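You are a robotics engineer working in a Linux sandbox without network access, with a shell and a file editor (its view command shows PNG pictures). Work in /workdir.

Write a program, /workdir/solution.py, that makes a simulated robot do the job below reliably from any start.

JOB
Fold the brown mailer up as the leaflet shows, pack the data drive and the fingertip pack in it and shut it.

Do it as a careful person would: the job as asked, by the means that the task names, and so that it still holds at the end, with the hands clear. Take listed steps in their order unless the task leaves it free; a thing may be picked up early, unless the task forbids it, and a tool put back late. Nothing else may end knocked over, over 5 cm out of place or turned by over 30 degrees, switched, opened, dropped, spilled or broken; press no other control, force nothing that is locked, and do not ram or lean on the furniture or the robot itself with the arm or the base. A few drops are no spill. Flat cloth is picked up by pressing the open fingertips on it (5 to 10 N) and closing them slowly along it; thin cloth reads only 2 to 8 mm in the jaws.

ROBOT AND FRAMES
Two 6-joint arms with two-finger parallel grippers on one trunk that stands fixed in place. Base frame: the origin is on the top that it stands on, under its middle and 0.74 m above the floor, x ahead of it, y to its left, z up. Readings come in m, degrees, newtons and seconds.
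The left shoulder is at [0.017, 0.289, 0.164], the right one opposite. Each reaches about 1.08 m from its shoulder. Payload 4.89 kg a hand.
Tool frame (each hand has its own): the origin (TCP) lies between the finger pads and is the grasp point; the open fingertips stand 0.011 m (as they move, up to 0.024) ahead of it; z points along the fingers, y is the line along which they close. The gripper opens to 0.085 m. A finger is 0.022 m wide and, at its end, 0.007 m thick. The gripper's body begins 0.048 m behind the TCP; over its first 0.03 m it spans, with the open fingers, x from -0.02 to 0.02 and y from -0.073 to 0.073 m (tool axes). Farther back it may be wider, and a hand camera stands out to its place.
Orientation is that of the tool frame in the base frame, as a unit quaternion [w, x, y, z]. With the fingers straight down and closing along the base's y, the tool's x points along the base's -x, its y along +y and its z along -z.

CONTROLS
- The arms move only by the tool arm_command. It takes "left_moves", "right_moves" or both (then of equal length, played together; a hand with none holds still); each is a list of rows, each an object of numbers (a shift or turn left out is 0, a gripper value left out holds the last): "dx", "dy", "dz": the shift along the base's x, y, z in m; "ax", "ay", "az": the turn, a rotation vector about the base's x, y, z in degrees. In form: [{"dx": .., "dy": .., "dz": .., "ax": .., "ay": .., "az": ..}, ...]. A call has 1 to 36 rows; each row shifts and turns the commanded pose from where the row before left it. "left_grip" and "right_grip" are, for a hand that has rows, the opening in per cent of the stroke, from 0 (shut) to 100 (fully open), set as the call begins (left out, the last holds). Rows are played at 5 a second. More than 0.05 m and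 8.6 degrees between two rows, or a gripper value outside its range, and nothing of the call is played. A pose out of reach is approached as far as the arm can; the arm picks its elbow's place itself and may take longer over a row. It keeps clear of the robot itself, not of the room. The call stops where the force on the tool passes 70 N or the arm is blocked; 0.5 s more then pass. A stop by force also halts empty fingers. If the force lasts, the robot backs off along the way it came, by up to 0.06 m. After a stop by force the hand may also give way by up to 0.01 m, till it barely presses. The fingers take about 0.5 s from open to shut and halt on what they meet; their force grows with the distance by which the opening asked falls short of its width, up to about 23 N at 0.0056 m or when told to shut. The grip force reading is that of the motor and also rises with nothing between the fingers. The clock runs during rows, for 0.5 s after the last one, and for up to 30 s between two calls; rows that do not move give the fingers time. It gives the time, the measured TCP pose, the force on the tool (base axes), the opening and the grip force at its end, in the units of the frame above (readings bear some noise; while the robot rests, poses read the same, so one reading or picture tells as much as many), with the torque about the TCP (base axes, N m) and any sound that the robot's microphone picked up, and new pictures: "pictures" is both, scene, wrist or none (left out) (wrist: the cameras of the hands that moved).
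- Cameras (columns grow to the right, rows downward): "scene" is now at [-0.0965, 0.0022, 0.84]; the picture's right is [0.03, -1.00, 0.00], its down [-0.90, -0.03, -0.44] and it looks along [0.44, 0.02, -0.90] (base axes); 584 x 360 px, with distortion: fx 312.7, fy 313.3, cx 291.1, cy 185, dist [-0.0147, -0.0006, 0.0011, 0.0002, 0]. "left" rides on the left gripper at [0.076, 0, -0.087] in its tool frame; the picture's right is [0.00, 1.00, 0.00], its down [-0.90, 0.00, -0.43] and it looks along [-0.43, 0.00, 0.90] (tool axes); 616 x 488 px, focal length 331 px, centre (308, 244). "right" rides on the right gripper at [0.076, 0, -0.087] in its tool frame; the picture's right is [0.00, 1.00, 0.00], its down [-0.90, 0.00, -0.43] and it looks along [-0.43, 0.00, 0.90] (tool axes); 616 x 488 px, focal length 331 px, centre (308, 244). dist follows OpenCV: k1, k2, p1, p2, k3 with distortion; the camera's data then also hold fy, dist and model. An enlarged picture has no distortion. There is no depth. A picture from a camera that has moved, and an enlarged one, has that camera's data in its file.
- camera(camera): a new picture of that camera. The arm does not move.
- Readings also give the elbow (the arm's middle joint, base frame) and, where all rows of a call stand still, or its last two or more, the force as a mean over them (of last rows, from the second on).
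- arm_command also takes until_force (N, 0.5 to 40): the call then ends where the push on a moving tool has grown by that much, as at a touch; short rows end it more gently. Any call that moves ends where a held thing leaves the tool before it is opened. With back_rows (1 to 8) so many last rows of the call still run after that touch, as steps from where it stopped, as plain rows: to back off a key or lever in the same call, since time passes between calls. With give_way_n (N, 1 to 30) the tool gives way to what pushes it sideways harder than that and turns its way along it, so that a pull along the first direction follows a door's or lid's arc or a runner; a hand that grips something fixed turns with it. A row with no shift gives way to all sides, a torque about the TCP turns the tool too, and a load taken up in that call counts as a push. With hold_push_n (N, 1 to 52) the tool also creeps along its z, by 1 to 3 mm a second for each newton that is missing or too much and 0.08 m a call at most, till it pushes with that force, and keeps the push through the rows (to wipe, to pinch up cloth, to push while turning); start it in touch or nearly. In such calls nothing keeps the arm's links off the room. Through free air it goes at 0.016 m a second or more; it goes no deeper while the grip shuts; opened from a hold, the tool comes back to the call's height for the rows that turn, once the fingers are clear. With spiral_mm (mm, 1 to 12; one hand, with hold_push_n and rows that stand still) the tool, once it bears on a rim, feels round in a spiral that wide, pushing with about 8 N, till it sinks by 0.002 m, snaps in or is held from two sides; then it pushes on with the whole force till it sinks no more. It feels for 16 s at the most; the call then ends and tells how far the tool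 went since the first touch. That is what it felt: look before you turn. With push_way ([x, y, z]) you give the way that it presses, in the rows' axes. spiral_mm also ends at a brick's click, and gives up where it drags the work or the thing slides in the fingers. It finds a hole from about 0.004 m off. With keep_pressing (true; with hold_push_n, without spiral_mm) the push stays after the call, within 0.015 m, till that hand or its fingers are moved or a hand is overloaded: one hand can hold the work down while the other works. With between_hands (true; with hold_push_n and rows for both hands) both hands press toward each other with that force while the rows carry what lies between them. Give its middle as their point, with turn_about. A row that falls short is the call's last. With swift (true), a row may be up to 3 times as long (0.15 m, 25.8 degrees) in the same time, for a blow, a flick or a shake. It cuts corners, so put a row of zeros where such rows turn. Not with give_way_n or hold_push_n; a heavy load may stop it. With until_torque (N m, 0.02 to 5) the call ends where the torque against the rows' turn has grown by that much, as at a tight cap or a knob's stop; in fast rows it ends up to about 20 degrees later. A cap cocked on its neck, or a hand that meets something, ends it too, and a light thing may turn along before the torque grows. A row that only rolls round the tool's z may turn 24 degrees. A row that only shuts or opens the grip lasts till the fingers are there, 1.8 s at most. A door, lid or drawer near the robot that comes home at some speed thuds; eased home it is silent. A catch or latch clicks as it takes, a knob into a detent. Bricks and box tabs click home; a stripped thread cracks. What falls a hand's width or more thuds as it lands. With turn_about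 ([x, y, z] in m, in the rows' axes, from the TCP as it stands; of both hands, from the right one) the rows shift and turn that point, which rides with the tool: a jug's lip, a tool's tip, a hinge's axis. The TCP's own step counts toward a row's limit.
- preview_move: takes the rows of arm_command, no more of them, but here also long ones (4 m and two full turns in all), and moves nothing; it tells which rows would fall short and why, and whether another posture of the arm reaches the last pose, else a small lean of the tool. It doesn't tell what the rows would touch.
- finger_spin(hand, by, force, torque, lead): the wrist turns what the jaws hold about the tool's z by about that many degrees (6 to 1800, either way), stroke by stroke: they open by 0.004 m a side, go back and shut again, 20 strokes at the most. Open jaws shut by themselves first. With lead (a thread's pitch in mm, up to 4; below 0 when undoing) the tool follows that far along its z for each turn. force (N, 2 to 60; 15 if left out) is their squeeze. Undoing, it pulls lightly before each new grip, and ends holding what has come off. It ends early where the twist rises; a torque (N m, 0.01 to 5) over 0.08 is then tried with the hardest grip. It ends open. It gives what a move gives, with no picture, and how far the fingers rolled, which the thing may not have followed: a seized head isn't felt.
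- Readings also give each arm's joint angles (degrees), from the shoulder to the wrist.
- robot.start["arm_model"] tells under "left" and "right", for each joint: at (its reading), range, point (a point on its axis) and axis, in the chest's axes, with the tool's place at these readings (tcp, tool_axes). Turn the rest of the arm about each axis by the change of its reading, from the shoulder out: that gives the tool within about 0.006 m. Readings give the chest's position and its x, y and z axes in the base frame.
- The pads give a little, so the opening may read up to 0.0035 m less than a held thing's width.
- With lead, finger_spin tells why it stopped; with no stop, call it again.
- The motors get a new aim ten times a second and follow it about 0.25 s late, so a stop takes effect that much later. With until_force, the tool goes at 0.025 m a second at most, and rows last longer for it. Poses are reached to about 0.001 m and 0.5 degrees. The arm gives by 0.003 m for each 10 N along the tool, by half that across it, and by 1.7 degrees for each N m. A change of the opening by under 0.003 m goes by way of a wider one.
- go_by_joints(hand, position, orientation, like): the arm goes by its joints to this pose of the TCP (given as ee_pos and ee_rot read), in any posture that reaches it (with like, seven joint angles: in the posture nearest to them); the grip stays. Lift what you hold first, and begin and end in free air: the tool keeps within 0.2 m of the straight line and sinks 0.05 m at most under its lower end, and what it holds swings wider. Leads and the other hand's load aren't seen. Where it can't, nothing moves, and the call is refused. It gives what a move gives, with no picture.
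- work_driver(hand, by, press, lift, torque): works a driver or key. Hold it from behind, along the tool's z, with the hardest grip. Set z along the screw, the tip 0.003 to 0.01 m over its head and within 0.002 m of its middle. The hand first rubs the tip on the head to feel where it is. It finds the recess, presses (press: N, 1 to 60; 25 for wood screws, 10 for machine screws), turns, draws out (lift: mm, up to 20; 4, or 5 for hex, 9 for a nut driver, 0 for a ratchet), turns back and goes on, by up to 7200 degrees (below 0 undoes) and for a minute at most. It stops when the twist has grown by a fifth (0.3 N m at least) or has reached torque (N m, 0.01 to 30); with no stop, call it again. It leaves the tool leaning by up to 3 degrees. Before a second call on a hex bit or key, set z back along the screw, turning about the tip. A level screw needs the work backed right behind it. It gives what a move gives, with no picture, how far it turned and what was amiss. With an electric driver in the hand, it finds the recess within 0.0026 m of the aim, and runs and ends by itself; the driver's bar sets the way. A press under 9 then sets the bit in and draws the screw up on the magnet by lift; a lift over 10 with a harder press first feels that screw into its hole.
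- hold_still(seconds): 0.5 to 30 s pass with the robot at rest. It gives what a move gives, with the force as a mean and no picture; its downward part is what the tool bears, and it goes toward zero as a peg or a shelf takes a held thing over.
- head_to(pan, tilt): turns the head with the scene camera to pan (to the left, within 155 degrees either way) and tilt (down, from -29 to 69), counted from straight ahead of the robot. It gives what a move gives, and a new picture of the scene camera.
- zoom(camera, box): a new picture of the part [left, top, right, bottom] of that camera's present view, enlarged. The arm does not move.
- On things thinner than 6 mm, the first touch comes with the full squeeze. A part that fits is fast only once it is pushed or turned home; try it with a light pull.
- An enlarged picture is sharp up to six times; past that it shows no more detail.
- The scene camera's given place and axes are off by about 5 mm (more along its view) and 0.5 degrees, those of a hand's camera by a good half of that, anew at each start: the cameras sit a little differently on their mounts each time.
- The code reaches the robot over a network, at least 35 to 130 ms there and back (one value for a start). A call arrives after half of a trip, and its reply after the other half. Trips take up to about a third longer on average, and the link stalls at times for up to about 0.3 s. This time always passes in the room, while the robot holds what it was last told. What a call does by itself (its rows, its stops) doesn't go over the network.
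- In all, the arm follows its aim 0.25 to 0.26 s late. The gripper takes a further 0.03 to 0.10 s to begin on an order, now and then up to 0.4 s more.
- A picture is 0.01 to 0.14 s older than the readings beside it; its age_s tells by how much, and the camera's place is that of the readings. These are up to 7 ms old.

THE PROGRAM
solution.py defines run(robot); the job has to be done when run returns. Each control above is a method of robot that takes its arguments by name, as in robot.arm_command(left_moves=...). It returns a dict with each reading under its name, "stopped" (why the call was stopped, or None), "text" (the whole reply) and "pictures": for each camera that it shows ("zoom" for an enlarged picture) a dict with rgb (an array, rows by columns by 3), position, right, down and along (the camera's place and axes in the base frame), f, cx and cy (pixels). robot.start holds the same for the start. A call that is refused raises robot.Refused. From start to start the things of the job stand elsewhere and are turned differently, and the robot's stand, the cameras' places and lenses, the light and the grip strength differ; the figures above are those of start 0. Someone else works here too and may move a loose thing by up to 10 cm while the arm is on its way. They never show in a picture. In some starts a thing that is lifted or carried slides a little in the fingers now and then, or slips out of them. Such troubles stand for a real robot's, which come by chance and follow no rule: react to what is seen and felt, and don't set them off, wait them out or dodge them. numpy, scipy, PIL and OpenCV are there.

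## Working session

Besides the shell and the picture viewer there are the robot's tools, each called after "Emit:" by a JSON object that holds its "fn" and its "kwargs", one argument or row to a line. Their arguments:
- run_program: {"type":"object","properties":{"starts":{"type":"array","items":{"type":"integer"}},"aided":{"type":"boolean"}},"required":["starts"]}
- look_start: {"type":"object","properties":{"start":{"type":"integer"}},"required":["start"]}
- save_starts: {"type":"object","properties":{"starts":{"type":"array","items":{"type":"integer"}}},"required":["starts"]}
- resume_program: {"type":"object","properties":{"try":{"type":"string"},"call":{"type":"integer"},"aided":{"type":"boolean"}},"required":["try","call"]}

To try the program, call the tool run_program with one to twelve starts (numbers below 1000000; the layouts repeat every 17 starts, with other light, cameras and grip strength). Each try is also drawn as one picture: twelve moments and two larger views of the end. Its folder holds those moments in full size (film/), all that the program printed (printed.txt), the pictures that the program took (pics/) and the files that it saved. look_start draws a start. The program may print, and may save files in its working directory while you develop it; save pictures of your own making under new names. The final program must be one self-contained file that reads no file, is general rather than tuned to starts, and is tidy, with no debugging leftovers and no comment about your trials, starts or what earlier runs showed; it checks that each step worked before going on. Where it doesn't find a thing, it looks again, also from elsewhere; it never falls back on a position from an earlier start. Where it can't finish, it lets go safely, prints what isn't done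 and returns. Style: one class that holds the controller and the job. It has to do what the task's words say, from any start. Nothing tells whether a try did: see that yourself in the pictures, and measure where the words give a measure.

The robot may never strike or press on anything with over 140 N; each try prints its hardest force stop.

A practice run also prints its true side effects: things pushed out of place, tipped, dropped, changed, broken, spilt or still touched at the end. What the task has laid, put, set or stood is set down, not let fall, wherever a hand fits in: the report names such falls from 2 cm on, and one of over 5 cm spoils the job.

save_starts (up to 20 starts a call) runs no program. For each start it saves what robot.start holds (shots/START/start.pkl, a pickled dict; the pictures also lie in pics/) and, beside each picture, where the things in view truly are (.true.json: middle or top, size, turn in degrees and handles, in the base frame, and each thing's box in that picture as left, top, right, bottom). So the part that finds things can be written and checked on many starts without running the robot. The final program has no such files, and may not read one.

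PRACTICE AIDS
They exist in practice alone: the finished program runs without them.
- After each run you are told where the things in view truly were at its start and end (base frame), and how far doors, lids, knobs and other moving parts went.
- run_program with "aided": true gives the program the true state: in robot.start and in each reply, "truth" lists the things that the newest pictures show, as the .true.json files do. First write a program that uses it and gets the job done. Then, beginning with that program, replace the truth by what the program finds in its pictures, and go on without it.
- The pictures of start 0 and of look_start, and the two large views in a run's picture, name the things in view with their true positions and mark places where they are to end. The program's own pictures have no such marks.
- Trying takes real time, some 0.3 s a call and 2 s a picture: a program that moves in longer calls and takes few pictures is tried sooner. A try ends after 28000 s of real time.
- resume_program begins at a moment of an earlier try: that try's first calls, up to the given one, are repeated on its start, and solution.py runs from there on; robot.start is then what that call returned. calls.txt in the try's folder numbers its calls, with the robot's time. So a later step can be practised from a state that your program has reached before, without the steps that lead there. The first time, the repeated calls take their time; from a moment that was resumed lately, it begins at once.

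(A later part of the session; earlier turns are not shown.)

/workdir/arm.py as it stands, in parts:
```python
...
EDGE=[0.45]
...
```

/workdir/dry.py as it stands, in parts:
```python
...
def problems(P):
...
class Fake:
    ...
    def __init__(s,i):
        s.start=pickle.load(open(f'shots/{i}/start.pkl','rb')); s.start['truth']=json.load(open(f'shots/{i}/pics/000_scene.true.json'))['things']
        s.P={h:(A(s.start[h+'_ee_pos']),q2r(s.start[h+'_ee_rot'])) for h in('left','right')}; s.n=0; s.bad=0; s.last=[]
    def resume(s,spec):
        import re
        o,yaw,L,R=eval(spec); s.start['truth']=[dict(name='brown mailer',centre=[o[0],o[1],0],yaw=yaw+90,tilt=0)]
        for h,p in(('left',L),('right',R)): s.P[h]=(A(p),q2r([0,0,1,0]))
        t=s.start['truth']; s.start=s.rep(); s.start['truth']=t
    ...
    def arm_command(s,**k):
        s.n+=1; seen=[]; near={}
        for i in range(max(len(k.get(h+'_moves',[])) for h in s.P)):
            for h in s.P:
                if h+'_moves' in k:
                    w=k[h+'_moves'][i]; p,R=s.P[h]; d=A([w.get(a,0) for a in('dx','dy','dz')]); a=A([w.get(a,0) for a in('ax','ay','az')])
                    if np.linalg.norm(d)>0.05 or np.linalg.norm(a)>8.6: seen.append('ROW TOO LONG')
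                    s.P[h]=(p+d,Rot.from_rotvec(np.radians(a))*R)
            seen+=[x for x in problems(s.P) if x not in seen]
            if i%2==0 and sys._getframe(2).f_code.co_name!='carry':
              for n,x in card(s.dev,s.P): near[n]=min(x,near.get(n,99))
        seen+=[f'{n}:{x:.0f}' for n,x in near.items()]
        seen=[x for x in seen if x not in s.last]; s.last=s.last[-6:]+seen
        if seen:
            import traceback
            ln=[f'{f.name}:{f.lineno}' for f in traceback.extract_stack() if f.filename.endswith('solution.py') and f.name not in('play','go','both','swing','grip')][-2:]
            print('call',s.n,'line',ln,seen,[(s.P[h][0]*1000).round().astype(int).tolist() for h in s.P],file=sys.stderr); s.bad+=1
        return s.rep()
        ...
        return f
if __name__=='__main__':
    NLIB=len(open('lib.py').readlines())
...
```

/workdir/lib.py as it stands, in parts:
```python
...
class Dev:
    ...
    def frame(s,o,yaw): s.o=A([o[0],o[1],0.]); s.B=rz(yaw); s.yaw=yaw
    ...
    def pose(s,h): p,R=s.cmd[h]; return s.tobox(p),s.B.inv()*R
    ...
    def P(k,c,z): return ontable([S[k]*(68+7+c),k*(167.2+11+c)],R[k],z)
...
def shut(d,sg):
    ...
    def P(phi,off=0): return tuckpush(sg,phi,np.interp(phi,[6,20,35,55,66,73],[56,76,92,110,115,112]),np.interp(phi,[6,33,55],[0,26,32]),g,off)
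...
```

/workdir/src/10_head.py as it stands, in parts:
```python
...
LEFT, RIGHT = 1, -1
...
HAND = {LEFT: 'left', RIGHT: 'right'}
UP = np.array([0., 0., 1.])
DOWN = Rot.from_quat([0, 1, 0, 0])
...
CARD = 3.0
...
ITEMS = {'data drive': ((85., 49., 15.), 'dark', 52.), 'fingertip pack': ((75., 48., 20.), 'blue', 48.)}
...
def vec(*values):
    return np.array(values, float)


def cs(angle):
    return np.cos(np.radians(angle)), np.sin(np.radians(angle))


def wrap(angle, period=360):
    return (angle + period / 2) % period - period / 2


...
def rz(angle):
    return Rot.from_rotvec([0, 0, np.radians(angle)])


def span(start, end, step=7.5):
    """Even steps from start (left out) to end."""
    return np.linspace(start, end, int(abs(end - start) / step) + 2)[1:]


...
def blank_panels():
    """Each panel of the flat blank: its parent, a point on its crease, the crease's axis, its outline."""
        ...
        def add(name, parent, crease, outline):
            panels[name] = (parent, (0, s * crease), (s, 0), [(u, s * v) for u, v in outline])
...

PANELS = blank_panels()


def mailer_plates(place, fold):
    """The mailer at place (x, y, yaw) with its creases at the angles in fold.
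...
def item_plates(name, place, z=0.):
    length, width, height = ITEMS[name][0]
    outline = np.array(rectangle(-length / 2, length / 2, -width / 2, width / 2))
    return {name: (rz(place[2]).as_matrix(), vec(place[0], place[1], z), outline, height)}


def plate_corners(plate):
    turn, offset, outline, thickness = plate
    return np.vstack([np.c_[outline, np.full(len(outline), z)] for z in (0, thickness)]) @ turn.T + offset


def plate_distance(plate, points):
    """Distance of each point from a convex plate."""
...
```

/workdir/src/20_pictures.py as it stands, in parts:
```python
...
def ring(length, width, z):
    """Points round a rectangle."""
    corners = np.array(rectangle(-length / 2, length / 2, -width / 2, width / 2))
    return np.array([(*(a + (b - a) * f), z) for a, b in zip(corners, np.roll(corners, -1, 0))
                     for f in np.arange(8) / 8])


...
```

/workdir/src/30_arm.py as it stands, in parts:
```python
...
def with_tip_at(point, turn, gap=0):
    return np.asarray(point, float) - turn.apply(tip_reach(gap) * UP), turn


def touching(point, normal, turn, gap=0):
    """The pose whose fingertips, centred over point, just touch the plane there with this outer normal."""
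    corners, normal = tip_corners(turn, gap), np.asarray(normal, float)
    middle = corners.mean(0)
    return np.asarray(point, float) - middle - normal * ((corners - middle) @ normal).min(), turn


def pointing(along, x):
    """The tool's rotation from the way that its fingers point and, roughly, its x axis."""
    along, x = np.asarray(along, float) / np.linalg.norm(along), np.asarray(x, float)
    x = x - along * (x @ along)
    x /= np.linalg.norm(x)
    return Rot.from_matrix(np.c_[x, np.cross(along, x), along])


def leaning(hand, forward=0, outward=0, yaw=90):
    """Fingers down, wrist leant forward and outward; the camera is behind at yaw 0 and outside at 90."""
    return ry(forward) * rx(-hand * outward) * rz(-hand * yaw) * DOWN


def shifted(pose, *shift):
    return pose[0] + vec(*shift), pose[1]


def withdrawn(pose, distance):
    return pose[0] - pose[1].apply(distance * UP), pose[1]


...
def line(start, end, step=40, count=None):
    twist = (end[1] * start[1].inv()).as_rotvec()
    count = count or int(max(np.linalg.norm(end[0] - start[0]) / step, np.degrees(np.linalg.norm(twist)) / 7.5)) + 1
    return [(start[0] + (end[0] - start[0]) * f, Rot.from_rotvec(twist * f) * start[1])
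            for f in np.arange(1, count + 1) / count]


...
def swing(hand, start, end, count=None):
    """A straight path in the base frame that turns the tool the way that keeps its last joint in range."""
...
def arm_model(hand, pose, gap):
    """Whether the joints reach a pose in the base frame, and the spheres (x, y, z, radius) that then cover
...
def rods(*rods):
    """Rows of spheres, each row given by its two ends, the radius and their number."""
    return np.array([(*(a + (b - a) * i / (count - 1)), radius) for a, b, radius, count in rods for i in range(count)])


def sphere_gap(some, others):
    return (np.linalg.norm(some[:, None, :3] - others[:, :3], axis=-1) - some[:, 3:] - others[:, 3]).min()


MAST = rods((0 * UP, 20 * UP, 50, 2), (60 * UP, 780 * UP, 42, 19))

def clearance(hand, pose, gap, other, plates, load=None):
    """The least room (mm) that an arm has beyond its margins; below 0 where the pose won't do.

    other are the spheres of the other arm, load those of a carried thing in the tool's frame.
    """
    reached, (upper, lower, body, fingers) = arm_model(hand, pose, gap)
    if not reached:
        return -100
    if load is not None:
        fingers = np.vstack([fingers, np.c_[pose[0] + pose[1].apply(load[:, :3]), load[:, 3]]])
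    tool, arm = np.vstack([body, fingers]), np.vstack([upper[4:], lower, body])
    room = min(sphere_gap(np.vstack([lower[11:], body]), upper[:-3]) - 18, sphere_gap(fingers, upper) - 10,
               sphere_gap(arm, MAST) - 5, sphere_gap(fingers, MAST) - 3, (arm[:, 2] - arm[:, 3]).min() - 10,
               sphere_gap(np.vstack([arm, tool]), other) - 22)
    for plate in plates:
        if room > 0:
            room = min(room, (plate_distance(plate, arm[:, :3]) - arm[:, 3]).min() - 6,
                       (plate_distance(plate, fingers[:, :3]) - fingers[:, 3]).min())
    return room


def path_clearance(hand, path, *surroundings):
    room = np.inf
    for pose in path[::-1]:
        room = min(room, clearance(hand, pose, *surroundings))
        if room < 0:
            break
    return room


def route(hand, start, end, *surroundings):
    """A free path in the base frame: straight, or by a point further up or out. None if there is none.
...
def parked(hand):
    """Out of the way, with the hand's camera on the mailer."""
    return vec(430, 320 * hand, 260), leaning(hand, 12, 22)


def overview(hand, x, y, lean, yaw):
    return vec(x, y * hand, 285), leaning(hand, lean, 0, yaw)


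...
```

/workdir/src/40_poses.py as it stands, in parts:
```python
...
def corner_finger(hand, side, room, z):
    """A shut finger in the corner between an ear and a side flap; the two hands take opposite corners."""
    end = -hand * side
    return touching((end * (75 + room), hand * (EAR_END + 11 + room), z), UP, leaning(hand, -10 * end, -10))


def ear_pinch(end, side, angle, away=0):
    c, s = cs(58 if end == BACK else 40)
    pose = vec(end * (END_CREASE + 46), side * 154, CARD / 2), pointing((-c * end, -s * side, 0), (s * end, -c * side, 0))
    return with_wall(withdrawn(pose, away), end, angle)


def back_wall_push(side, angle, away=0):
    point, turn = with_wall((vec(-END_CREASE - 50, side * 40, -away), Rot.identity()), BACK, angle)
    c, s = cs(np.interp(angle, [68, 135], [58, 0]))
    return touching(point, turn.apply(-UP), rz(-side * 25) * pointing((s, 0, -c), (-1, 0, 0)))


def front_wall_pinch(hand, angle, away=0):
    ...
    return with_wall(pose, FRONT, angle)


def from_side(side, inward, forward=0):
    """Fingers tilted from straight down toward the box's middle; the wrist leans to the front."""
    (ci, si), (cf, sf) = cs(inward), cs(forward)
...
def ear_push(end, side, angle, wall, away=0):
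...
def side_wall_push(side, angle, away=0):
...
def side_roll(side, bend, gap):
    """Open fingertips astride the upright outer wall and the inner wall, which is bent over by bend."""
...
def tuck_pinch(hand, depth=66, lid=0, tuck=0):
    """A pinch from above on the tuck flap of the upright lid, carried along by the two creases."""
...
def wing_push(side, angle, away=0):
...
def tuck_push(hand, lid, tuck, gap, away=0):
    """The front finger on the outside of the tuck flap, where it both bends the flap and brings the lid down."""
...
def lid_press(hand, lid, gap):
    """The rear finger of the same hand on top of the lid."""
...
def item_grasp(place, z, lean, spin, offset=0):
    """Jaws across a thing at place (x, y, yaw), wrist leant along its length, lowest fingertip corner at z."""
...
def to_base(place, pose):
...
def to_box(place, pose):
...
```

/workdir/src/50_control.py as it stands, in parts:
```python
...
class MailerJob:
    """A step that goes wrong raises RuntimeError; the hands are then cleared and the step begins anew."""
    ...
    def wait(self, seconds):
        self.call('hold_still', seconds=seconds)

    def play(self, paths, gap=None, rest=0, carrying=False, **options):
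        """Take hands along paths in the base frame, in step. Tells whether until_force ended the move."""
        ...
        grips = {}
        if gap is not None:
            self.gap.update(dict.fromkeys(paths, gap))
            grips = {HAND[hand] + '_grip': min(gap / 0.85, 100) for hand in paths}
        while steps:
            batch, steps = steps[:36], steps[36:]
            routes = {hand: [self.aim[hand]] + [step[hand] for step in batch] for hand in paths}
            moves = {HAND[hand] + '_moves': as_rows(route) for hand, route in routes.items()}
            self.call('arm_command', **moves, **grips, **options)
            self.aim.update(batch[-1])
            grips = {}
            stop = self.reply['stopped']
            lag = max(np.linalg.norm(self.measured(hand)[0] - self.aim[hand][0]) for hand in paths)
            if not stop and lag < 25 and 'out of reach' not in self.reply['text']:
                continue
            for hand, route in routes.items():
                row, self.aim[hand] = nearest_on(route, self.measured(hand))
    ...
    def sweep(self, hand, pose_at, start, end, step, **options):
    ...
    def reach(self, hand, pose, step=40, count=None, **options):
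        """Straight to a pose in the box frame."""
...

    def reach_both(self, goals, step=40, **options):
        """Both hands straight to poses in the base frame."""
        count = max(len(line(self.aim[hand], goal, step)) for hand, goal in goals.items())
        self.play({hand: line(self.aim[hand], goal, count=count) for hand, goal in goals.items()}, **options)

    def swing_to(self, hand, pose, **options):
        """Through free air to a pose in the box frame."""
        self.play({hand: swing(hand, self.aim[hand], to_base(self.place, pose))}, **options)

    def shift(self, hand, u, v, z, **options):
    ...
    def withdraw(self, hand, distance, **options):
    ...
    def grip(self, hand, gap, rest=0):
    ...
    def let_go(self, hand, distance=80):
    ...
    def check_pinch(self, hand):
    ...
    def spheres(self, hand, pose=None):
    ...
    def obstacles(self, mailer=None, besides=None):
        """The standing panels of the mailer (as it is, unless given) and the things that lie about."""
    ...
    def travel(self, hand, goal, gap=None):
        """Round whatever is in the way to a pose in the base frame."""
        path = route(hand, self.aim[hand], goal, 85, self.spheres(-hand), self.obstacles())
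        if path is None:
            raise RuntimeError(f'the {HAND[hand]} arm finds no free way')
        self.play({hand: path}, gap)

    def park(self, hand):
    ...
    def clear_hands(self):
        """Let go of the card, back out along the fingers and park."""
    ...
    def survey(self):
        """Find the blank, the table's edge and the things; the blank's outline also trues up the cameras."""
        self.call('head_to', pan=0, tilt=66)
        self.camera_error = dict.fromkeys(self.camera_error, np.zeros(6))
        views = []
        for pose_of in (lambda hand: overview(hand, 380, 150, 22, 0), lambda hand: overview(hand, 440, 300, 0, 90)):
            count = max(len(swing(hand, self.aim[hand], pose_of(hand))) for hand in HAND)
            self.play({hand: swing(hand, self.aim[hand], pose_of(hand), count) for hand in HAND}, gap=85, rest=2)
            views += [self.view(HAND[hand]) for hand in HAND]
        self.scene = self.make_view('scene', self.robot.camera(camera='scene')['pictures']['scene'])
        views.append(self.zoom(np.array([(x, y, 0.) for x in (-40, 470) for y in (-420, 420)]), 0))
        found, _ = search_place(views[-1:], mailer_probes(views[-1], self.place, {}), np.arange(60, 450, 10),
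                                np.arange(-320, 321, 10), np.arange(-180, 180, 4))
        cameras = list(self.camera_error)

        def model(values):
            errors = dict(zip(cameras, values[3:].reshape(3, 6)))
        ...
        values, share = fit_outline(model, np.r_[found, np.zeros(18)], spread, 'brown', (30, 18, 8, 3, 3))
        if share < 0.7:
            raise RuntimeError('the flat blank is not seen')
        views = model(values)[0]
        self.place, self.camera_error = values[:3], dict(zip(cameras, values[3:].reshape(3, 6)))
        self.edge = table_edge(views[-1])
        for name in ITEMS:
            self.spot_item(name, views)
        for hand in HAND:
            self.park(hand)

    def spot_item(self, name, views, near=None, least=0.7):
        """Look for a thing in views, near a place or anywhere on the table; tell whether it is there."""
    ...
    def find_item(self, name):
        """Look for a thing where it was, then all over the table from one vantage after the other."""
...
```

```bash
cd /workdir; python - <<'E'
s=open('src/30_arm.py').read()
i=s.index("def clearance("); j=s.index("def path_clearance")
s=s[:i]+'''def clearance(hand, pose, gap, other, plates, edge, load=None):
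    """The least room (mm) that an arm has beyond its margins; below 0 where the pose won't do.

    other are the spheres of the other arm, edge is the table's, load a carried thing's spheres in the tool frame.
    """
    reached, (upper, lower, body, fingers) = arm_model(hand, pose, gap)
    if not reached:
        return -100
    if load is not None:
        fingers = np.vstack([fingers, np.c_[pose[0] + pose[1].apply(load[:, :3]), load[:, 3]]])
    arm = np.vstack([upper[4:], lower, body])

    def above_table(spheres):
        return (np.hypot(np.maximum(spheres[:, 0] - edge, 0), np.maximum(spheres[:, 2], 0)) - spheres[:, 3]).min()

    room = min(sphere_gap(np.vstack([lower[11:], body]), upper[:-3]) - 18, sphere_gap(fingers, upper) - 10,
               sphere_gap(arm, MAST) - 5, sphere_gap(fingers, MAST) - 3, above_table(arm) - 8,
               3 * (above_table(fingers) + 6), sphere_gap(np.vstack([arm, fingers]), other) - 22)
    for plate in plates:
        if room > -20:
            room = min(room, (plate_distance(plate, arm[:, :3]) - arm[:, 3]).min() - 4,
                       (plate_distance(plate, fingers[:, :3]) - fingers[:, 3]).min())
    return room


'''+s[j:]
open('src/30_arm.py','w').write(s)
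s=open('src/50_control.py').read()
s=s.replace("self.spheres(-hand), self.obstacles())","self.spheres(-hand), self.obstacles(), self.edge)")
s=s.replace('''    def swing_to(self''','''    def swing_both(self, goals, **options):
        count = max(len(swing(hand, self.aim[hand], goal)) for hand, goal in goals.items())
        self.play({hand: swing(hand, self.aim[hand], goal, count) for hand, goal in goals.items()}, **options)

    def swing_to(self''')
s=s.replace('''        for pose_of in (lambda hand: overview(hand, 380, 150, 22, 0), lambda hand: overview(hand, 440, 300, 0, 90)):
            count = max(len(swing(hand, self.aim[hand], pose_of(hand))) for hand in HAND)
            self.play({hand: swing(hand, self.aim[hand], pose_of(hand), count) for hand in HAND}, gap=85, rest=2)
''','''        for vantage in ((380, 150, 22, 0), (440, 300, 0, 90)):
            self.swing_both({hand: overview(hand, *vantage) for hand in HAND}, gap=85, rest=2)
''')
s=s.replace("""        for hand in HAND:
            self.park(hand)

    def spot_item""","""        self.swing_both({hand: parked(hand) for hand in HAND})
        for name in ITEMS:
            if name not in self.items:
                self.find_item(name)

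    def spot_item""")
open('src/50_control.py','w').write(s)
E
cat > src/60_job.py <<'E'
    # ------------------------------------------------------------ moving the things

    def plan_transfer(self, name, start, goals, mailer=None):
        """A way to take a thing from start to one of the goals (place, height of the surface, height to travel at).

        The grasp leans along the thing's length, alike at both ends so that the thing is set down flat.
        Only on the way to a spot on the table may the jaws come at it askew, and turn it as they shut.
        """
        width = ITEMS[name][2]
        plates = self.obstacles(mailer, besides=name)
        into_box = goals[0][1] > 0
        leans = ((25, 0), (20, 0), (30, 0), (15, 0), (35, -8), (40, -16), (40, 0), (45, -24)) if into_box else (
            (25, 0), (10, 0), (35, 0), (45, 0), (55, 0))
        twists = (0,) if into_box else (0, 12, -12, 24, -24)
        own = LEFT if start[1] > 0 else RIGHT
        for least, twist, hand in itertools.product((8, 0), twists, (own, -own)):
            asides = [(vec(x, -hand * y, z), parked(-hand)[1]) for x, y, z in (
                (430, 320, 260), (540, 450, 330), (380, 600, 330), (600, 200, 400))]
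            others = [self.spheres(-hand, pose) for pose in asides]
            for (lean, offset), spin, flip in itertools.product(leans, (180, 0), (0, 180)):
                taken = vec(*start[:2], start[2] + flip + twist)
                pick = item_grasp(taken, 2, lean, spin, offset)
                if not arm_model(hand, pick, 80)[0]:
                    continue
                load = rods(*[(*to_base(taken, (vec([-35, y, 10], [35, y, 10]), Rot.identity()))[0], 12, 4) for y in (-16, 16)])
                load[:, :3] = pick[1].inv().apply(load[:, :3] - pick[0])
                for aside, other in zip(asides, others):
                    around = other, plates, self.edge
                    if path_clearance(hand, [shifted(pick, 0, 0, z) for z in (85, 40, 0)], 80, *around) < least:
                        continue
                    for place, surface, height in goals:
                        put = item_grasp(place, surface + 2, lean, spin, offset)
                        if path_clearance(hand, [shifted(put, 0, 0, z) for z in (85, 50, 25, 0)], width + 8, *around) < least / 2:
                            continue
                        carry = route(hand, shifted(pick, 0, 0, height), shifted(put, 0, 0, height - surface), width, *around, load)
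                        if (carry and all(pose[0][0] < max(self.edge - 15, pick[0][0]) for pose in carry)
                                and route(hand, parked(hand), shifted(pick, 0, 0, 70), 85, *around)):
                            return dict(hand=hand, aside=aside, turn=flip + twist, grasp=(lean, spin, offset),
                                        carry=carry, height=height, put=put, goal=place)
        return None

    def transfer(self, name, plan):
        hand, width, planned = plan['hand'], ITEMS[name][2], self.items[name]

        def grasp(z):
            turned = planned[2] + wrap(self.items[name][2] - planned[2], 180) + plan['turn']
            return item_grasp(vec(*self.items[name][:2], turned), z, *plan['grasp'])

        self.travel(-hand, plan['aside'])
        self.travel(hand, grasp(72), gap=85)
        there = self.spot_item(name, [self.view(HAND[hand]), self.zoom(vec(*planned[:2], 0)[None], 130)], planned, 0.45)
        moved = self.items[name] - planned
        if not there or np.linalg.norm(moved[:2]) > 20 or abs(wrap(moved[2], 180)) > 12:
            raise RuntimeError(f'the {name} is not where it was')
        self.play({hand: [grasp(z) for z in (72, 50, 30)]}, gap=80)
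        self.play({hand: line(self.aim[hand], grasp(2), 5)}, until_force=8)
        pick = self.aim[hand]
        self.grip(hand, 0, rest=1)

        def check_hold():
            if not width - 8 < self.opening(hand) < width + 22:
                raise RuntimeError(f'the {name} is not in the jaws')

        def lower(pose):
            self.play({hand: line(self.aim[hand], shifted(pose, 0, 0, -3), 10)}, until_force=5, carrying=True)
            return self.aim[hand][0][2] - pose[0][2]

        check_hold()
        lift = [shifted(pick, 0, 0, z) for z in span(0, plan['height'], 15)]
        self.play({hand: lift}, carrying=True)
        check_hold()
        self.play({hand: plan['carry']}, carrying=True)
        check_hold()
        caught = lower(plan['put']) > 28
        if caught:
            self.play({hand: plan['carry'][::-1] + lift[-1:]}, carrying=True)
            lower(pick)
        else:
            self.items[name] = plan['goal']
        self.grip(hand, self.opening(hand) + 10)
        self.play({hand: [shifted(self.aim[hand], 0, 0, z) for z in (5, 15, 30, 55, 85)]})
        if caught:
            raise RuntimeError(f'the {name} caught on something on its way down')

    def relocate(self, name):
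        """Set a thing down at a spot that is clear of the blank's sweep and easy to pick from."""
        start = self.items[name]
        side = LEFT if start[1] > 0 else RIGHT
        spots = [vec(x, side * y, yaw) for y in (405, 370) for x in (min(self.edge - 62, 300), 265) for yaw in (0, -side * 25)]
        others = [place for other, place in self.items.items() if other != name]
        spots = [spot for spot in spots if all(np.linalg.norm(spot[:2] - place[:2]) > 100 for place in others)]
        plan = spots and self.plan_transfer(name, start, [(spot, 0, 20) for spot in spots])
        if not plan:
            raise RuntimeError(f'no hand can take the {name} where it lies')
        self.transfer(name, plan)
        self.clear_hands()
        self.find_item(name)

    def plan_packing(self, name, place, fold):
        """The way into the free half of the box that stands at place."""
        sides = [LEFT, RIGHT] if self.items[name][1] > 0 else [RIGHT, LEFT]
        for other in self.packed:
            sides = [-np.sign(to_box(place, (vec(*self.items[other][:2], 0), DOWN))[0][1])]
        goals = [(vec(*to_base(place, (vec(-4, side * 35, 0), DOWN))[0][:2], place[2]), CARD, 85) for side in sides]
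        return self.plan_transfer(name, self.items[name], goals, mailer_plates(place, fold))

    def look_inside(self, name):
        """Tell whether a thing lies in the box."""
        hand = max(HAND, key=lambda hand: np.linalg.norm(self.aim[hand][0] - parked(hand)[0]) - self.aim[hand][0][2])
        self.park(-hand)
        self.travel(hand, overview(hand, self.place[0] + 120, hand * self.place[1] + 20, 22, 0), gap=85)
        last, view = self.items[name], self.view(HAND[hand])
        self.park(hand)
        if self.spot_item(name, [view], self.place, 0.45):
            u, v, _ = to_box(self.place, (vec(*self.items[name][:2], 0), DOWN))[0]
            if abs(u) < 48 and abs(v) < 84:
                self.packed.add(name)
                return True
        self.items[name] = last
        return False

    def pack(self, name, again):
        self.look(HAND)
        if again and self.look_inside(name):
            return
        self.find_item(name)
        plan = self.plan_packing(name, self.place, self.fold)
        if not plan:
            self.relocate(name)
            plan = self.plan_packing(name, self.place, self.fold)
        if not plan:
            raise RuntimeError(f'no way is found to take the {name} into the box')
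        self.transfer(name, plan)
        if not self.look_inside(name):
            raise RuntimeError(f'the {name} is not seen in the box')

    # ------------------------------------------------------------ the flat blank and its end walls

    def corner_fingers(self, side, place, room, heights):
        """A finger of each hand at opposite corners of the blank; lower where that hangs over the table's edge."""
        goals = {}
        for hand in HAND:
            corner = to_base(place, (vec(-hand * side * 76, hand * 180, 0), DOWN))[0]
            sag = np.clip((corner[0] - self.edge - 20) / 4, 0, 5)
            goals[hand] = to_base(place, corner_finger(hand, side, room, heights[hand] - sag))
        return goals

    def plan_turn(self):
        """Which side's ears to hang over the table's edge, the blank's place then, and the things in its way."""
        plans = []
        for side, offset in itertools.product((LEFT, RIGHT), (90, 60, 30, 0)):
            goal = vec(self.edge - 63, -side * offset, -90 * side)
            if not all(arm_model(-end * side, to_base(goal, ear_pinch(end, side, angle, away)), 30)[0]
                       for end in (FRONT, BACK) for angle, away in ((0, 60), (30, 70), (45, 0), (90, 0), (135, 0))):
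                continue
            room, gaps = 20, dict.fromkeys(self.items, 25)
            for place in np.linspace(self.place, goal, 12):
                fingers = self.corner_fingers(side, place, 6, dict.fromkeys(HAND, 5))
                room = min(room, *(clearance(hand, fingers[hand], 0, self.spheres(-hand, fingers[-hand]), [], self.edge)
                                   for hand in HAND))
                for name, lies in self.items.items():
                    rim = rz(lies[2]).apply(ring(*ITEMS[name][0][:2], 2)) + vec(*lies[:2], 0)
                    gaps[name] = min(gaps[name], *(plate_distance(plate, rim).min()
                                                   for plate in mailer_plates(place, {}).values()))
            in_way = [name for name, gap in gaps.items() if gap < 4]
            score = room + 20 * min(room, 0) + sum(gaps.values()) / 4 - 25 * len(in_way) - abs(goal[2] - self.place[2]) / 8
            plans.append((score, side, goal, in_way))
        return max(plans, key=lambda plan: plan[0])[1:]

    def turn_blank(self):
        """Slide the blank, caged between two fingers, until the ears of one side hang over the table's edge."""
        side, goal, in_way = self.plan_turn()
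        self.first_side = side
        if np.linalg.norm(goal[:2] - self.place[:2]) < 10 and abs(goal[2] - self.place[2]) < 4:
            return goal
        box = self.packing_place()
        for name in ITEMS:
            if name in in_way or not self.plan_packing(name, box, FORMED):
                self.find_item(name)
                self.relocate(name)
                if self.look(HAND) > 15:
                    raise RuntimeError('the blank has been moved')

        def fingers_to(room, z, **options):
            self.reach_both(self.corner_fingers(side, self.place, room, dict.fromkeys(HAND, z)), **options)

        self.swing_both(self.corner_fingers(side, self.place, 12, dict.fromkeys(HAND, 80)), gap=0)
        if self.look(HAND) > 15:
            raise RuntimeError('the blank has been moved')
        fingers_to(12, 6)
        fingers_to(12, -2, step=3, rest=1)
        fingers_to(1.5, -0.3, step=3, rest=1)
        calls = int((np.linalg.norm(goal[:2] - self.place[:2]) / 8 + abs(goal[2] - self.place[2]) / 2.4) / 8) + 1
        heights = dict.fromkeys(HAND, -0.3)
        for places in np.linspace(self.place, goal, 8 * calls + 1)[1:].reshape(calls, 8, 3):
            steps = [self.corner_fingers(side, place, 1.5, heights) for place in places]
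            self.play({hand: [step[hand] for step in steps] for hand in HAND})
            self.place = places[-1]
            for hand in HAND:
                position, push = self.measured(hand)[0], self.force(hand)[2]
                if position[0] < self.edge:
                    above = position[2] - corner_finger(hand, side, 0, -0.3)[0][2]
                    change = max(push - 2, 0) / 2.7 if push > 1.5 else -above
                    heights[hand] = np.clip(heights[hand] + 0.7 * change, -2.5, 1.5)
        fingers_to(6, 4)
        fingers_to(10, 120)
        return goal

    def fold_end_walls(self, again):
        """Pinch an ear of each end wall and fold the wall far over, so that it springs back to upright."""
        self.look(HAND, WALL_DOUBTS if again else ())
        flat = not any(self.fold.get(('wall', end)) for end in (FRONT, BACK))
        goal = self.turn_blank() if flat else self.place
        side = self.first_side
        hands = {BACK: side, FRONT: -side}
        self.swing_both({hand: to_base(self.place, (vec(end * 150, side * 200, 180), pointing((0, -0.4 * side, -1), (end, 0, 0))))
                         for end, hand in hands.items()})
        self.look()
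        if np.linalg.norm(goal[:2] - self.place[:2]) > 14 or abs(goal[2] - self.place[2]) > 5:
            raise RuntimeError('the blank is not at the edge of the table')
        angles = {end: self.fold.get(('wall', end), 0) for end in hands}

        def pinches(least, away):
            return {hand: to_base(self.place, ear_pinch(end, side, max(angles[end], least), away)) for end, hand in hands.items()}

        def fold(end, angle):
            self.sweep(hands[end], lambda a: ear_pinch(end, side, a), angles[end], angle, 6, rest=1)
            angles[end] = self.fold['wall', end] = angle
            self.check_pinch(hands[end])

        self.reach_both(pinches(30, 70), gap=30)
        self.reach_both(pinches(0, 60))
        self.reach_both(pinches(0, 0), step=15, rest=1)
        self.reach_both(pinches(0, 0), gap=0, rest=2)
        for hand in HAND:
            self.check_pinch(hand)
        for end, seconds, after in ((FRONT, 6, 40), (BACK, 5, 76)):
            fold(end, 135)
            self.wait(seconds)
            fold(end, after)
        self.carry(HAND, (self.edge - 73, np.clip(goal[1], -30, 30), -90 * side))
        self.let_go(side, 70)
        self.overfold_back_wall(side)
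        fold(FRONT, 75)
        self.let_go(-side, 70)
        self.fold.update({('wall', FRONT): 80, ('wall', BACK): 82, 'lid': 0})
        self.look(doubts=WALL_DOUBTS)
        if self.fold['wall', FRONT] < 60 or self.fold['wall', BACK] < 70:
            raise RuntimeError('the end walls do not stand')

    def overfold_back_wall(self, hand):
        """The lid's weight pulls the back wall down, so it is pushed further over than a pinch can take it."""
        start = back_wall_push(hand, 68, 12)
        self.swing_to(hand, shifted(start, -30, hand * 150, 30), gap=0)
        self.reach(hand, start)
        self.sweep(hand, lambda a: back_wall_push(hand, a), 68, 158, 5, rest=1)
        self.wait(8)
        self.sweep(hand, lambda a: back_wall_push(hand, a), 158, 78, 5)
        self.shift(hand, -20, hand * 190, 60)

    # ------------------------------------------------------------ the side walls

    def packing_place(self):
        return vec(min(self.edge - 70, 285), 0, 0)

    def hold_front_wall(self, hand):
        angle = self.fold['wall', FRONT]
        self.shift(hand, 0, 0, 50)
        self.swing_to(hand, front_wall_pinch(hand, angle, 80), gap=60)
        if self.look() > 15:
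            raise RuntimeError('the mailer has been moved')
        self.reach(hand, front_wall_pinch(hand, angle))
        self.grip(hand, 0)
        self.sweep(hand, lambda a: front_wall_pinch(hand, a), angle, 89, 7.5, rest=1)
        self.fold['wall', FRONT] = 89
        self.check_pinch(hand)

    def fold_ear(self, end, side):
        wall, start = self.fold['wall', end], -25 if end == BACK else -5
        first = ear_push(end, side, start, wall, 8)
        self.swing_to(side, shifted(first, 0, side * 80, 60), gap=0)
        self.reach(side, first)
        self.sweep(side, lambda a: ear_push(end, side, a, wall), start, 153, 7, rest=1)
        self.wait(6)
        self.sweep(side, lambda a: ear_push(end, side, a, wall), 153, 65, 10)
        self.shift(side, 0, side * 50, 50)
        self.fold['ear', end, side] = 89

    def right_back_wall(self, side):
        """Push the lid's wing forward, so that the back ear lies low enough for the side wall to roll over it."""
        def at(u, up=0):
            return touching((u, side * 122, 145 + up), (-1, 0, 0), leaning(side, 0, 10))

        self.swing_to(side, shifted(at(-110, 60), 0, side * 70, 0), gap=0)
        self.reach(side, at(-135, 40))
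        self.reach(side, at(-130))
        self.reach(side, at(-56), step=12, rest=3)
        self.reach(side, at(-95), step=4)
        self.shift(side, 0, side * 80, 0)
        self.fold['wall', BACK] = 86

    def roll_side(self, side):
        """Raise the outer wall from below, then roll the inner wall over the ears between the closing fingers."""
        self.swing_to(side, (vec(30, side * 290, 60), from_side(side, 70)), gap=0)
        self.reach(side, (vec(30, side * 285, -50), from_side(side, 100)))
        self.reach(side, side_wall_push(side, 0, 25))
        self.sweep(side, lambda a: side_wall_push(side, a), 0, 90, 6, rest=1)
        self.wait(3)
        self.shift(side, 0, 0, 15, count=2, gap=50)
        self.reach(side, side_roll(side, 0, 80), count=5, gap=80, rest=1)
        self.fold.update(side_angles(side, 90, 88, 92))
        for gap, start, end in ((80, 0, 90), (55, 90, 122), (38, 122, 146), (27, 146, 160), (18, 160, 170)):
            self.sweep(side, lambda bend: side_roll(side, bend, gap), start, end, 7, gap=gap, rest=1)
        self.reach(side, with_tip_at((0, side * 104.3, 20), from_side(side, 0, 20)), count=4, gap=0, rest=3)
        self.grip(side, 8, rest=2)
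        self.grip(side, 12)
        self.grip(side, 40)
        self.withdraw(side, 90)

    def seat_tabs(self, side):
        """Press on the wall's top until its tabs are home in their slots."""
        def at(u, z):
            return touching((u, side * 101, z), UP, from_side(side, 0, 15))

        self.reach(side, at(-15, 80), gap=0)
        self.reach(side, at(-15, 57), step=3, rest=3)
        self.reach(side, at(-15, 66), step=4)
        self.reach(side, at(-15, 117))
        self.shift(side, 30, side * 60, 80)

    def side_locked(self, side):
        self.look(doubts=[side_doubts(side)])
        return self.fold['outer', side] > 80

    def close_side(self, side, again):
        """One hand holds the box by its front wall and turns this side to the table's edge; the other folds."""
        holder = -side
        if again:
            self.look(HAND, [side_doubts(side)])
        self.hold_front_wall(holder)
        if self.fold['outer', side] < 80:
            self.carry([holder], (self.edge - 83, 0, -50 * side))
            self.look()
            for _ in range(2):
                for end in (BACK, FRONT):
                    if self.fold.get(('ear', end, side), 0) < 60:
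                        self.fold_ear(end, side)
                self.look(doubts=[[{('ear', end, side): angle} for angle in (0, 35)] for end in (BACK, FRONT)])
            if min(self.fold['ear', end, side] for end in (BACK, FRONT)) < 60:
                raise RuntimeError('an ear is not folded in')
            for attempt in range(3):
                if attempt or again or side == self.first_side:
                    self.right_back_wall(side)
                self.roll_side(side)
                if self.side_locked(side):
                    self.seat_tabs(side)
                    if self.side_locked(side):
                        break
            else:
                raise RuntimeError('the side wall springs open again')
            self.fold['wall', BACK] = 89
            self.park(side)
        self.carry([holder], (self.edge - 83, 30 * side, 0) if side == self.first_side else self.packing_place())
        self.let_go(holder)
        self.park(holder)
        self.look(HAND)

    # ------------------------------------------------------------ the lid

    def hold_tuck(self, hand, depth):
        pinch = tuck_pinch(hand, depth)
        self.swing_to(hand, withdrawn(pinch, depth + 30), gap=80)
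        if self.look() > 15:
            raise RuntimeError('the mailer has been moved')
        self.reach(hand, pinch)
        self.grip(hand, 0, rest=1)
        self.check_pinch(hand)

    def fold_wing(self, side, again):
        """One hand holds the lid by its tuck flap; the other folds the wing far over, so that it stays square."""
        self.look(HAND)
        self.hold_tuck(-side, 66)
        start = wing_push(side, -5, 12)
        self.swing_to(side, shifted(start, 30, side * 20, 110), gap=0)
        self.reach(side, shifted(start, 0, 0, 70))
        self.reach(side, start)
        self.sweep(side, lambda a: wing_push(side, a), -5, 160, 8, rest=1)
        self.wait(6)
        self.sweep(side, lambda a: wing_push(side, a), 160, 70, 12)
        self.shift(side, 20, side * 20, 90)
        self.fold['wing', side] = 92
        self.park(side)
        self.let_go(-side, 90)
        self.park(-side)
        self.look(HAND, [[{('wing', side): angle} for angle in (0, 30, 55)]])
        if self.fold['wing', side] < 80:
            raise RuntimeError('the wing is not folded in')

    def crease_tuck(self, hand):
        """Fold the tuck flap only to square: its spring against the front wall is what holds the lid shut."""
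        self.hold_tuck(hand, 38)
        self.sweep(hand, lambda a: tuck_pinch(hand, 38, min(a, 18), max(a - 18, 0.3 * a)), 0, 122, 6, rest=1)
        self.wait(4)
        self.sweep(hand, lambda a: tuck_pinch(hand, 38, 6 + (a - 56) / 4, a), 104, 56, 6)
        self.let_go(hand, 60)
        self.fold.update(lid=3, tuck=58)

    def shut_lid(self, again):
        """One hand steers the tuck flap in behind the front wall while the other backs the box."""
        pusher, backer = RIGHT, LEFT
        if again:
            self.look(HAND, LID_DOUBTS)
        if self.fold.get('tuck', 0) < 40:
            self.crease_tuck(pusher)
            self.look([backer], LID_DOUBTS)
            if self.fold['tuck'] < 40:
                raise RuntimeError('the tuck flap is not folded')
        if self.fold['lid'] < 68:
            self.tuck_in(pusher, backer)
        else:
            self.swing_to(pusher, shifted(lid_press(pusher, 70, 70), 0, 0, 40), gap=70)
        self.sweep(pusher, lambda a: lid_press(pusher, a, 70), 73, 91, 1.5, rest=1)
        self.wait(8)
        self.fold.update(lid=89, tuck=91)
        self.shift(pusher, 0, 0, 8, step=4)
        self.shift(pusher, 0, 0, 72)
        self.park(pusher)
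        self.wait(5)
        self.look(HAND, LID_DOUBTS)
        if self.fold['lid'] < 85:
            raise RuntimeError('the lid does not stay shut')

    def tuck_in(self, pusher, backer):
        lid, tuck = self.fold['lid'], self.fold['tuck']
        if lid < 15:
            lids, tucks = [6, 20, 35, 55, 66, 73], [56, 76, 92, 110, 115, 112]
        else:
            lids, tucks = [lid + 2, max(55, lid + 8), 66, 73], [tuck - 2, 110, 115, 112]

        def push(angle, away=0):
            return tuck_push(pusher, angle, np.interp(angle, lids, tucks), 42, away)

        def push_on(start, end):
            self.sweep(pusher, push, start, end, 1.5 if lid < 15 else 0.5, rest=1)

        self.swing_to(pusher, shifted(push(lids[0], 40), 50, 0, 30), gap=42)
        self.reach(pusher, push(lids[0], 25))
        self.reach(pusher, push(lids[0]))
        backed = max(33, lids[0])
        push_on(lids[0], backed)
        stop = touching((-68, backer * 25, 45), (-1, 0, 0), leaning(backer, -4, 14), 85)
        self.swing_to(backer, shifted(stop, -15, backer * 70, 190), gap=85)
        self.reach(backer, shifted(stop, -12, backer * 15, 80))
        self.reach(backer, shifted(stop, -12, 0, 0))
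        self.reach(backer, stop, step=4)
        pressed = max(52, lids[1] - 3)
        push_on(backed, pressed)
        lag = {hand: rz(-self.place[2]).apply(self.measured(hand)[0] - self.aim[hand][0])[0] for hand in HAND}
        self.place = self.place + vec(*cs(self.place[2]), 0) * (lag[backer] - lag[pusher] - 1.5)
        push_on(pressed, 74)
        self.reach(pusher, lid_press(pusher, 73, 70), count=3, gap=70, rest=1)
        self.fold.update(lid=72, tuck=100)
        self.reach(backer, shifted(stop, -12, 0, 0))
        self.reach(backer, shifted(stop, -12, backer * 40, 190))
        self.park(backer)

    # ------------------------------------------------------------ the whole job

    def steps(self):
        """What is to be done, the method that does it (told whether it is a repeat), and how often it may be tried."""
        return [
            ('finding the blank and the things', lambda again: self.survey(), 3),
            ('folding the front and back walls', self.fold_end_walls, 5),
            ('closing the first side wall', lambda again: self.close_side(self.first_side, again), 3),
            ('closing the second side wall', lambda again: self.close_side(-self.first_side, again), 3),
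            *[(f'packing the {name}', lambda again, name=name: self.pack(name, again), 6) for name in ITEMS],
            *[(f'folding the {HAND[side]} wing', lambda again, side=side: self.fold_wing(side, again), 3) for side in HAND],
            ('shutting the lid', self.shut_lid, 4),
        ]

    def attempt(self, title, step, tries):
        for number in range(tries):
            try:
                if number:
                    self.clear_hands()
                step(number > 0)
                return True
            except (RuntimeError, self.robot.Refused) as setback:
                print(f'While {title}: {setback}')
        return False

    def run(self):
        steps = self.steps()
        for number, (title, step, tries) in enumerate(steps):
            if not self.attempt(title, step, tries):
                self.attempt('letting go', lambda again: self.clear_hands(), 1)
                print('Not done:', ', '.join(title for title, _, _ in steps[number:]))
                return
        print('The mailer is folded, packed and shut.')


def run(robot):
    MailerJob(robot).run()
E
python - <<'E'
s=open('/workdir/src/10_head.py').read()
s=s.replace('''PANELS = blank_panels()
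''','''def side_angles(side, outer, top, inner):
    return {('outer', side): outer, ('top', side): top, ('inner', side): inner}


def side_doubts(side):
    """A side wall is locked, sprung open after rolling, sprung back after raising, or flat."""
    return [side_angles(side, *angles) for angles in ((90, 88, 92), (51, 32, 68), (51, 20, 30), (48, 0, 0), (0, 0, 0))]


PANELS = blank_panels()
FORMED = {('wall', FRONT): 90, ('wall', BACK): 90, **side_angles(LEFT, 90, 90, 90), **side_angles(RIGHT, 90, 90, 90)}
WALL_DOUBTS = [[{('wall', end): angle} for angle in (0, 15, 30, 45, 60, 72, 82)] for end in (BACK, FRONT)]
LID_DOUBTS = [[{'lid': lid, 'tuck': tuck} for lid, tuck in (
    (0, 0), (3, 58), (20, 60), (30, 60), (38, 60), (45, 60), (52, 60), (72, 100), (80, 96), (89, 91))]]
''')
open('/workdir/src/10_head.py','w').write(s)
E
cat > dry2.py <<'E'
"""kinematic dry run of src/*: python dry2.py LAYOUT... (env SIDE, V=1)"""
import glob,sys,os,pickle,time,traceback,json
for f in sorted(glob.glob('src/[1-6]*.py'))[:4]: exec(compile(open(f).read(),f,'exec'))
SRC=open('src/50_control.py').read()+open('src/60_job.py').read(); exec(compile(SRC,'job','exec')); LINES=SRC.split('\n')
import dry,arm,geo
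np.set_printoptions(precision=0,suppress=True,linewidth=200)
L=[((298,-397,86),(193,295,-58)),((294,-283,77),(216,434,-118)),((295,-452,24),(318,262,113)),((236,-417,20),(130,278,111)),((60,-160,110),(237,571,-157)),((226,-377,58),(207,379,145)),((245,-449,-172),(162,283,-114)),((82,-269,-84),(288,357,-80)),((203,-366,-79),(166,289,148)),((257,-428,-24),(127,248,-178)),((251,-317,-144),(199,273,-169)),((241,-348,160),(40,245,109)),((153,-307,-16),(187,296,29)),((196,-360,-24),(233,412,-20)),((272,-331,65),(284,338,-145)),((227,-351,53),(200,316,-92)),((276,-390,60),(190,277,-52))]
EE=[438,438,438,338,438,388,388,388,388,438,388,338,438,388,388,438,388]
class Robot:
    class Refused(Exception): pass
class Dry(MailerJob):
    def __init__(s,i,items=None,place=None):
        s.i=i; r=Robot(); r.start=pickle.load(open(f'shots/{i}/start.pkl','rb')); s.held=None; s.bad={}; s.rows=0; s.calls=0
        t=[t for t in json.load(open(f'shots/{i}/pics/000_scene.true.json'))['things'] if t['name']=='brown mailer'][0]
        s.P={h:MailerJob.measured(type('x',(),{'reply':r.start}),h) for h in HAND}; s.gap={1:85,-1:85}
        super().__init__(r); s.place=vec(t['centre'][0]*1000,t['centre'][1]*1000,t['yaw']-90) if place is None else place; s.edge=EE[i]; arm.EDGE[0]=EE[i]/1000
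        s.items={n:vec(*p) for n,p in zip(ITEMS,items or L[i])}; s.notes=[]
    def measured(s,h): return s.P[h]
    def opening(s,h): return s.gap[h] or s.held or 2.6
    def force(s,h): return vec(0,0,0)
    def call(s,c,**k):
        s.reply=dict(text='',stopped=None); s.calls+=1
        if c=='hold_still': s.rows+=5*k['seconds']
        if c!='arm_command': return
        st=[f for f in traceback.extract_stack() if f.filename=='job' and f.name not in('play','follow','sweep','reach','reach_both','swing_both','swing_to','shift','withdraw','grip','let_go','travel','<lambda>','attempt','run')]
        where='/'.join(f'{f.name}:{f.lineno}' for f in st[-2:]); n=max(len(v) for a,v in k.items() if 'moves' in a); s.rows+=n+3
        for i in range(n):
            for h in HAND:
                if HAND[h]+'_moves' in k:
                    w=k[HAND[h]+'_moves'][i]; d=vec(w['dx'],w['dy'],w['dz'])*1000; a=vec(w['ax'],w['ay'],w['az']); assert np.linalg.norm(d)<50 and np.linalg.norm(a)<8.6
                    s.P[h]=(s.P[h][0]+d,Rot.from_rotvec(np.radians(a))*s.P[h][1])
            if os.environ.get('FAST') or (i%2 and i<n-1): continue
            pr=dry.problems({HAND[h]:(s.P[h][0]/1000,s.P[h][1]) for h in HAND})
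            if not any(x in where for x in ('carry','overfold_back_wall','fold:','push_on','crease_tuck')):
              pl={n:p for n,p in mailer_plates(s.place,s.fold).items() if plate_corners(p)[:,2].max()>10}
              for h in HAND:
                up,lo,bo,fi=arm_model(h,s.P[h],s.gap[h])[1]; sp=np.vstack([lo,bo])
                for nm,p in pl.items():
                    x=(plate_distance(p,sp[:,:3])-sp[:,3]).min()
                    if x<0: pr.append(f'{HAND[h]} hits {nm}'.replace("'",''))
            for h in HAND:
                if 'transfer' in where or 'lower' in where: break
                sp=s.spheres(h)[21:]
                for nm,p in s.items.items():
                    if nm not in s.packed and (plate_distance(item_plates(nm,p)[nm],sp[:,:3])-sp[:,3]).min()<3: pr.append(f'{HAND[h]} hits {nm}')
            if pr: s.bad.setdefault(where,set()).update(pr)
    def view(s,c): pass
    def zoom(s,*a): pass
    def look(s,*a,**k): return 0
    def spot_item(s,*a): return True
    def survey(s):
        for v in ((380,150,22,0),(440,300,0,90)): s.swing_both({h:overview(h,*v) for h in HAND},gap=85)
        s.swing_both({h:parked(h) for h in HAND})
    def plan_turn(s):
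        r=super().plan_turn(); s.notes.append(f'side {r[0]} y {r[1][1]:.0f} way {[n[0] for n in r[2]]}'); return r
    def transfer(s,name,plan):
        s.notes.append(f"{name[0]}:{HAND[plan['hand']][0].upper()}{plan['grasp']}t{plan['turn']}"+('' if abs(plan['aside'][0][1])==320 else f"aside{plan['aside'][0]}")+f"->{plan['goal']}"); s.held=50
        super().transfer(name,plan); s.held=None
    def attempt(s,t,step,n): return super().attempt(t,step,1)
if __name__=='__main__':
  for i in sys.argv[1:]:
    t0=time.time(); j=Dry(int(i)); p=j.place.copy()
    import io,contextlib
    with contextlib.redirect_stdout(io.StringIO()) as o: j.run()
    print(i,EE[int(i)],p,'; '.join(j.notes),f'{j.calls} calls {j.rows/5:.0f}s cpu {time.time()-t0:.0f}',o.getvalue().replace('The mailer is folded, packed and shut.','')[:150].strip())
    for w,b in j.bad.items(): print('    ',w,sorted(b))
E
python dry2.py 11 0 5
```

```text
11 338 [170.  -1. -11.] side 1 y -90 way ['f']; f:L(25, 180, 0)t180->[276. 405.   0.]; d:R(25, 0, 0)t180->[264. -35.   0.]; f:L(25, 180, 0)t0->[264.  35.   0.] 238 calls 605s cpu 20 
     fold_wing:682 ['left hits tuck', 'right hits tuck']
     shut_lid:714/tuck_in:749 ['left hits lid']
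     shut_lid:714/tuck_in:750 ['left hits lid']
     shut_lid:714/tuck_in:756 ['left hits lid']
0 438 [309. -43.  25.] side -1 y 30 way []; d:R(30, 180, 0)t0->[281. -35.   0.]; f:L(25, 180, 0)t0->[281.  35.   0.] 224 calls 578s cpu 21 
     fold_wing:682 ['left hits tuck', 'right hits tuck']
     shut_lid:714/tuck_in:749 ['left hits lid']
     shut_lid:714/tuck_in:750 ['left hits lid']
     shut_lid:714/tuck_in:756 ['left hits lid']
5 388 [227.  51.  18.] side -1 y 60 way []; d:R(30, 180, 0)t0->[281. -35.   0.]; f:L(30, 180, 0)t180->[281.  35.   0.] 225 calls 582s cpu 22 
     fold_wing:682 ['left hits tuck', 'right hits tuck']
     shut_lid:714/tuck_in:749 ['left hits lid']
     shut_lid:714/tuck_in:750 ['left hits lid']
     shut_lid:714/tuck_in:756 ['left hits lid']
```

```bash
cd /workdir; cat src/50_control.py src/60_job.py | sed -n '682p;749p;750p;756p'; cat src/50_control.py src/60_job.py | wc -l; (python dry2.py 1 2 3 4 6 7 8 > tmp/d1.txt &  python dry2.py 9 10 12 13 14 15 16 > tmp/d2.txt; wait); cat tmp/d1.txt tmp/d2.txt | grep -v "tuck_in:7\|fold_wing:682"
```

```text
        self.sweep(side, lambda a: wing_push(side, a), -5, 160, 8, rest=1)
        self.reach(backer, shifted(stop, -12, 0, 0))
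        self.reach(backer, stop, step=4)
        self.reach(pusher, lid_press(pusher, 73, 70), count=3, gap=70, rest=1)
798
1 438 [269. 108. -14.] side 1 y -30 way []; f:L(45, 0, 0)t180->[300. 405.   0.]; d:R(25, 180, 0)t0->[281. -35.   0.]; f:L(25, 180, 0)t0->[281.  35.   0.] 239 calls 608s cpu 27 
2 438 [ 278. -135.  -26.] side -1 y 30 way []; d:R(25, 180, 0)t0->[281. -35.   0.]; f:L(25, 180, 0)t180->[281.  35.   0.] 229 calls 590s cpu 27 
     fold_end_walls:508/turn_blank:482 ["right own ('sh', 'knuck')"]
     turn_blank:485/fingers_to:480 ['right elbow', "right own ('sh', 'cam')"]
     turn_blank:486/fingers_to:480 ['right elbow', "right own ('sh', 'cam')"]
     turn_blank:487/fingers_to:480 ['right elbow', "right own ('sh', 'cam')"]
     fold_end_walls:508/turn_blank:492 ['right elbow']
3 338 [184. -84. -10.] side 1 y -90 way []; d:R(25, 180, 0)t0->[264. -35.   0.]; f:L(25, 180, 0)t180->[264.  35.   0.] 224 calls 587s cpu 32 
     turn_blank:485/fingers_to:480 ['right elbow', "right own ('base', 'w1')"]
     turn_blank:486/fingers_to:480 ['right elbow', "right own ('base', 'w1')"]
     turn_blank:487/fingers_to:480 ['right elbow', "right own ('base', 'w1')"]
     fold_end_walls:508/turn_blank:492 ['right elbow', "right own ('base', 'w1')"]
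4 438 [297. 178. -30.] side 1 y -30 way []; d:R(10, 0, 0)t0->[ 300. -405.    0.]; d:R(25, 180, 0)t0->[281. -35.   0.]; f:L(25, 180, 0)t180->[281.  35.   0.] 240 calls 616s cpu 27 
6 388 [261. -47. -20.] side 1 y -90 way []; d:R(25, 180, 0)t180->[281. -35.   0.]; f:L(40, 180, -16)t0->[281.  35.   0.] 224 calls 585s cpu 25 
7 388 [250.  56.  12.] side -1 y 90 way []; d:R(25, 180, 0)t180->[ 300. -405.    0.]; d:R(25, 180, 0)t0->[281. -35.   0.]; f:L(25, 180, 0)t0->[281.  35.   0.] 240 calls 616s cpu 69 
8 388 [213. -11. -18.] side -1 y 30 way []; d:R(55, 0, 0)t180->[ 300. -405.    0.]; d:R(25, 180, 0)t0->[281. -35.   0.]; f:L(25, 180, 0)t180->[281.  35.   0.] 240 calls 614s cpu 21 
9 438 [278. -25. -11.] side -1 y 30 way []; f:L(45, 0, 0)t180->[300. 405.   0.]; d:R(25, 180, 0)t0->[281. -35.   0.]; f:L(25, 180, 0)t0->[281.  35.   0.] 240 calls 611s cpu 30 
10 388 [240. -12.  -8.] side 1 y -90 way ['f']; f:L(25, 0, 0)t180->[300. 405.   0.]; d:R(25, 180, 0)t180->[281. -35.   0.]; f:L(25, 180, 0)t0->[281.  35.   0.] 239 calls 606s cpu 27 
12 438 [277. -54.  10.] side 1 y -30 way []; d:R(55, 0, 0)t0->[ 300. -405.    0.]; f:L(55, 0, 0)t0->[300. 405.   0.]; d:R(25, 180, 0)t0->[281. -35.   0.]; f:L(25, 180, 0)t0->[281.  35.   0.] 252 calls 632s cpu 28 
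13 388 [251.  -4. -20.] side 1 y -90 way []; d:R(45, 0, 0)t0->[ 300. -405.    0.]; d:R(25, 180, 0)t0->[281. -35.   0.]; f:L(25, 180, 0)t0->[281.  35.   0.] 238 calls 607s cpu 28 
14 388 [258.  24.  16.] side -1 y 90 way []; d:R(25, 180, 0)t0->[281. -35.   0.]; f:L(25, 180, 0)t180->[281.  35.   0.] 223 calls 565s cpu 22 
15 438 [281.   9.  28.] side -1 y 30 way []; d:R(25, 180, 0)t0->[281. -35.   0.]; f:L(35, 180, -8)t0->[281.  35.   0.] 224 calls 578s cpu 18 
16 388 [255. -44.  12.] side -1 y 30 way []; d:R(25, 180, 0)t0->[281. -35.   0.]; f:L(25, 180, 0)t0->[281.  35.   0.] 225 calls 580s cpu 21 
```

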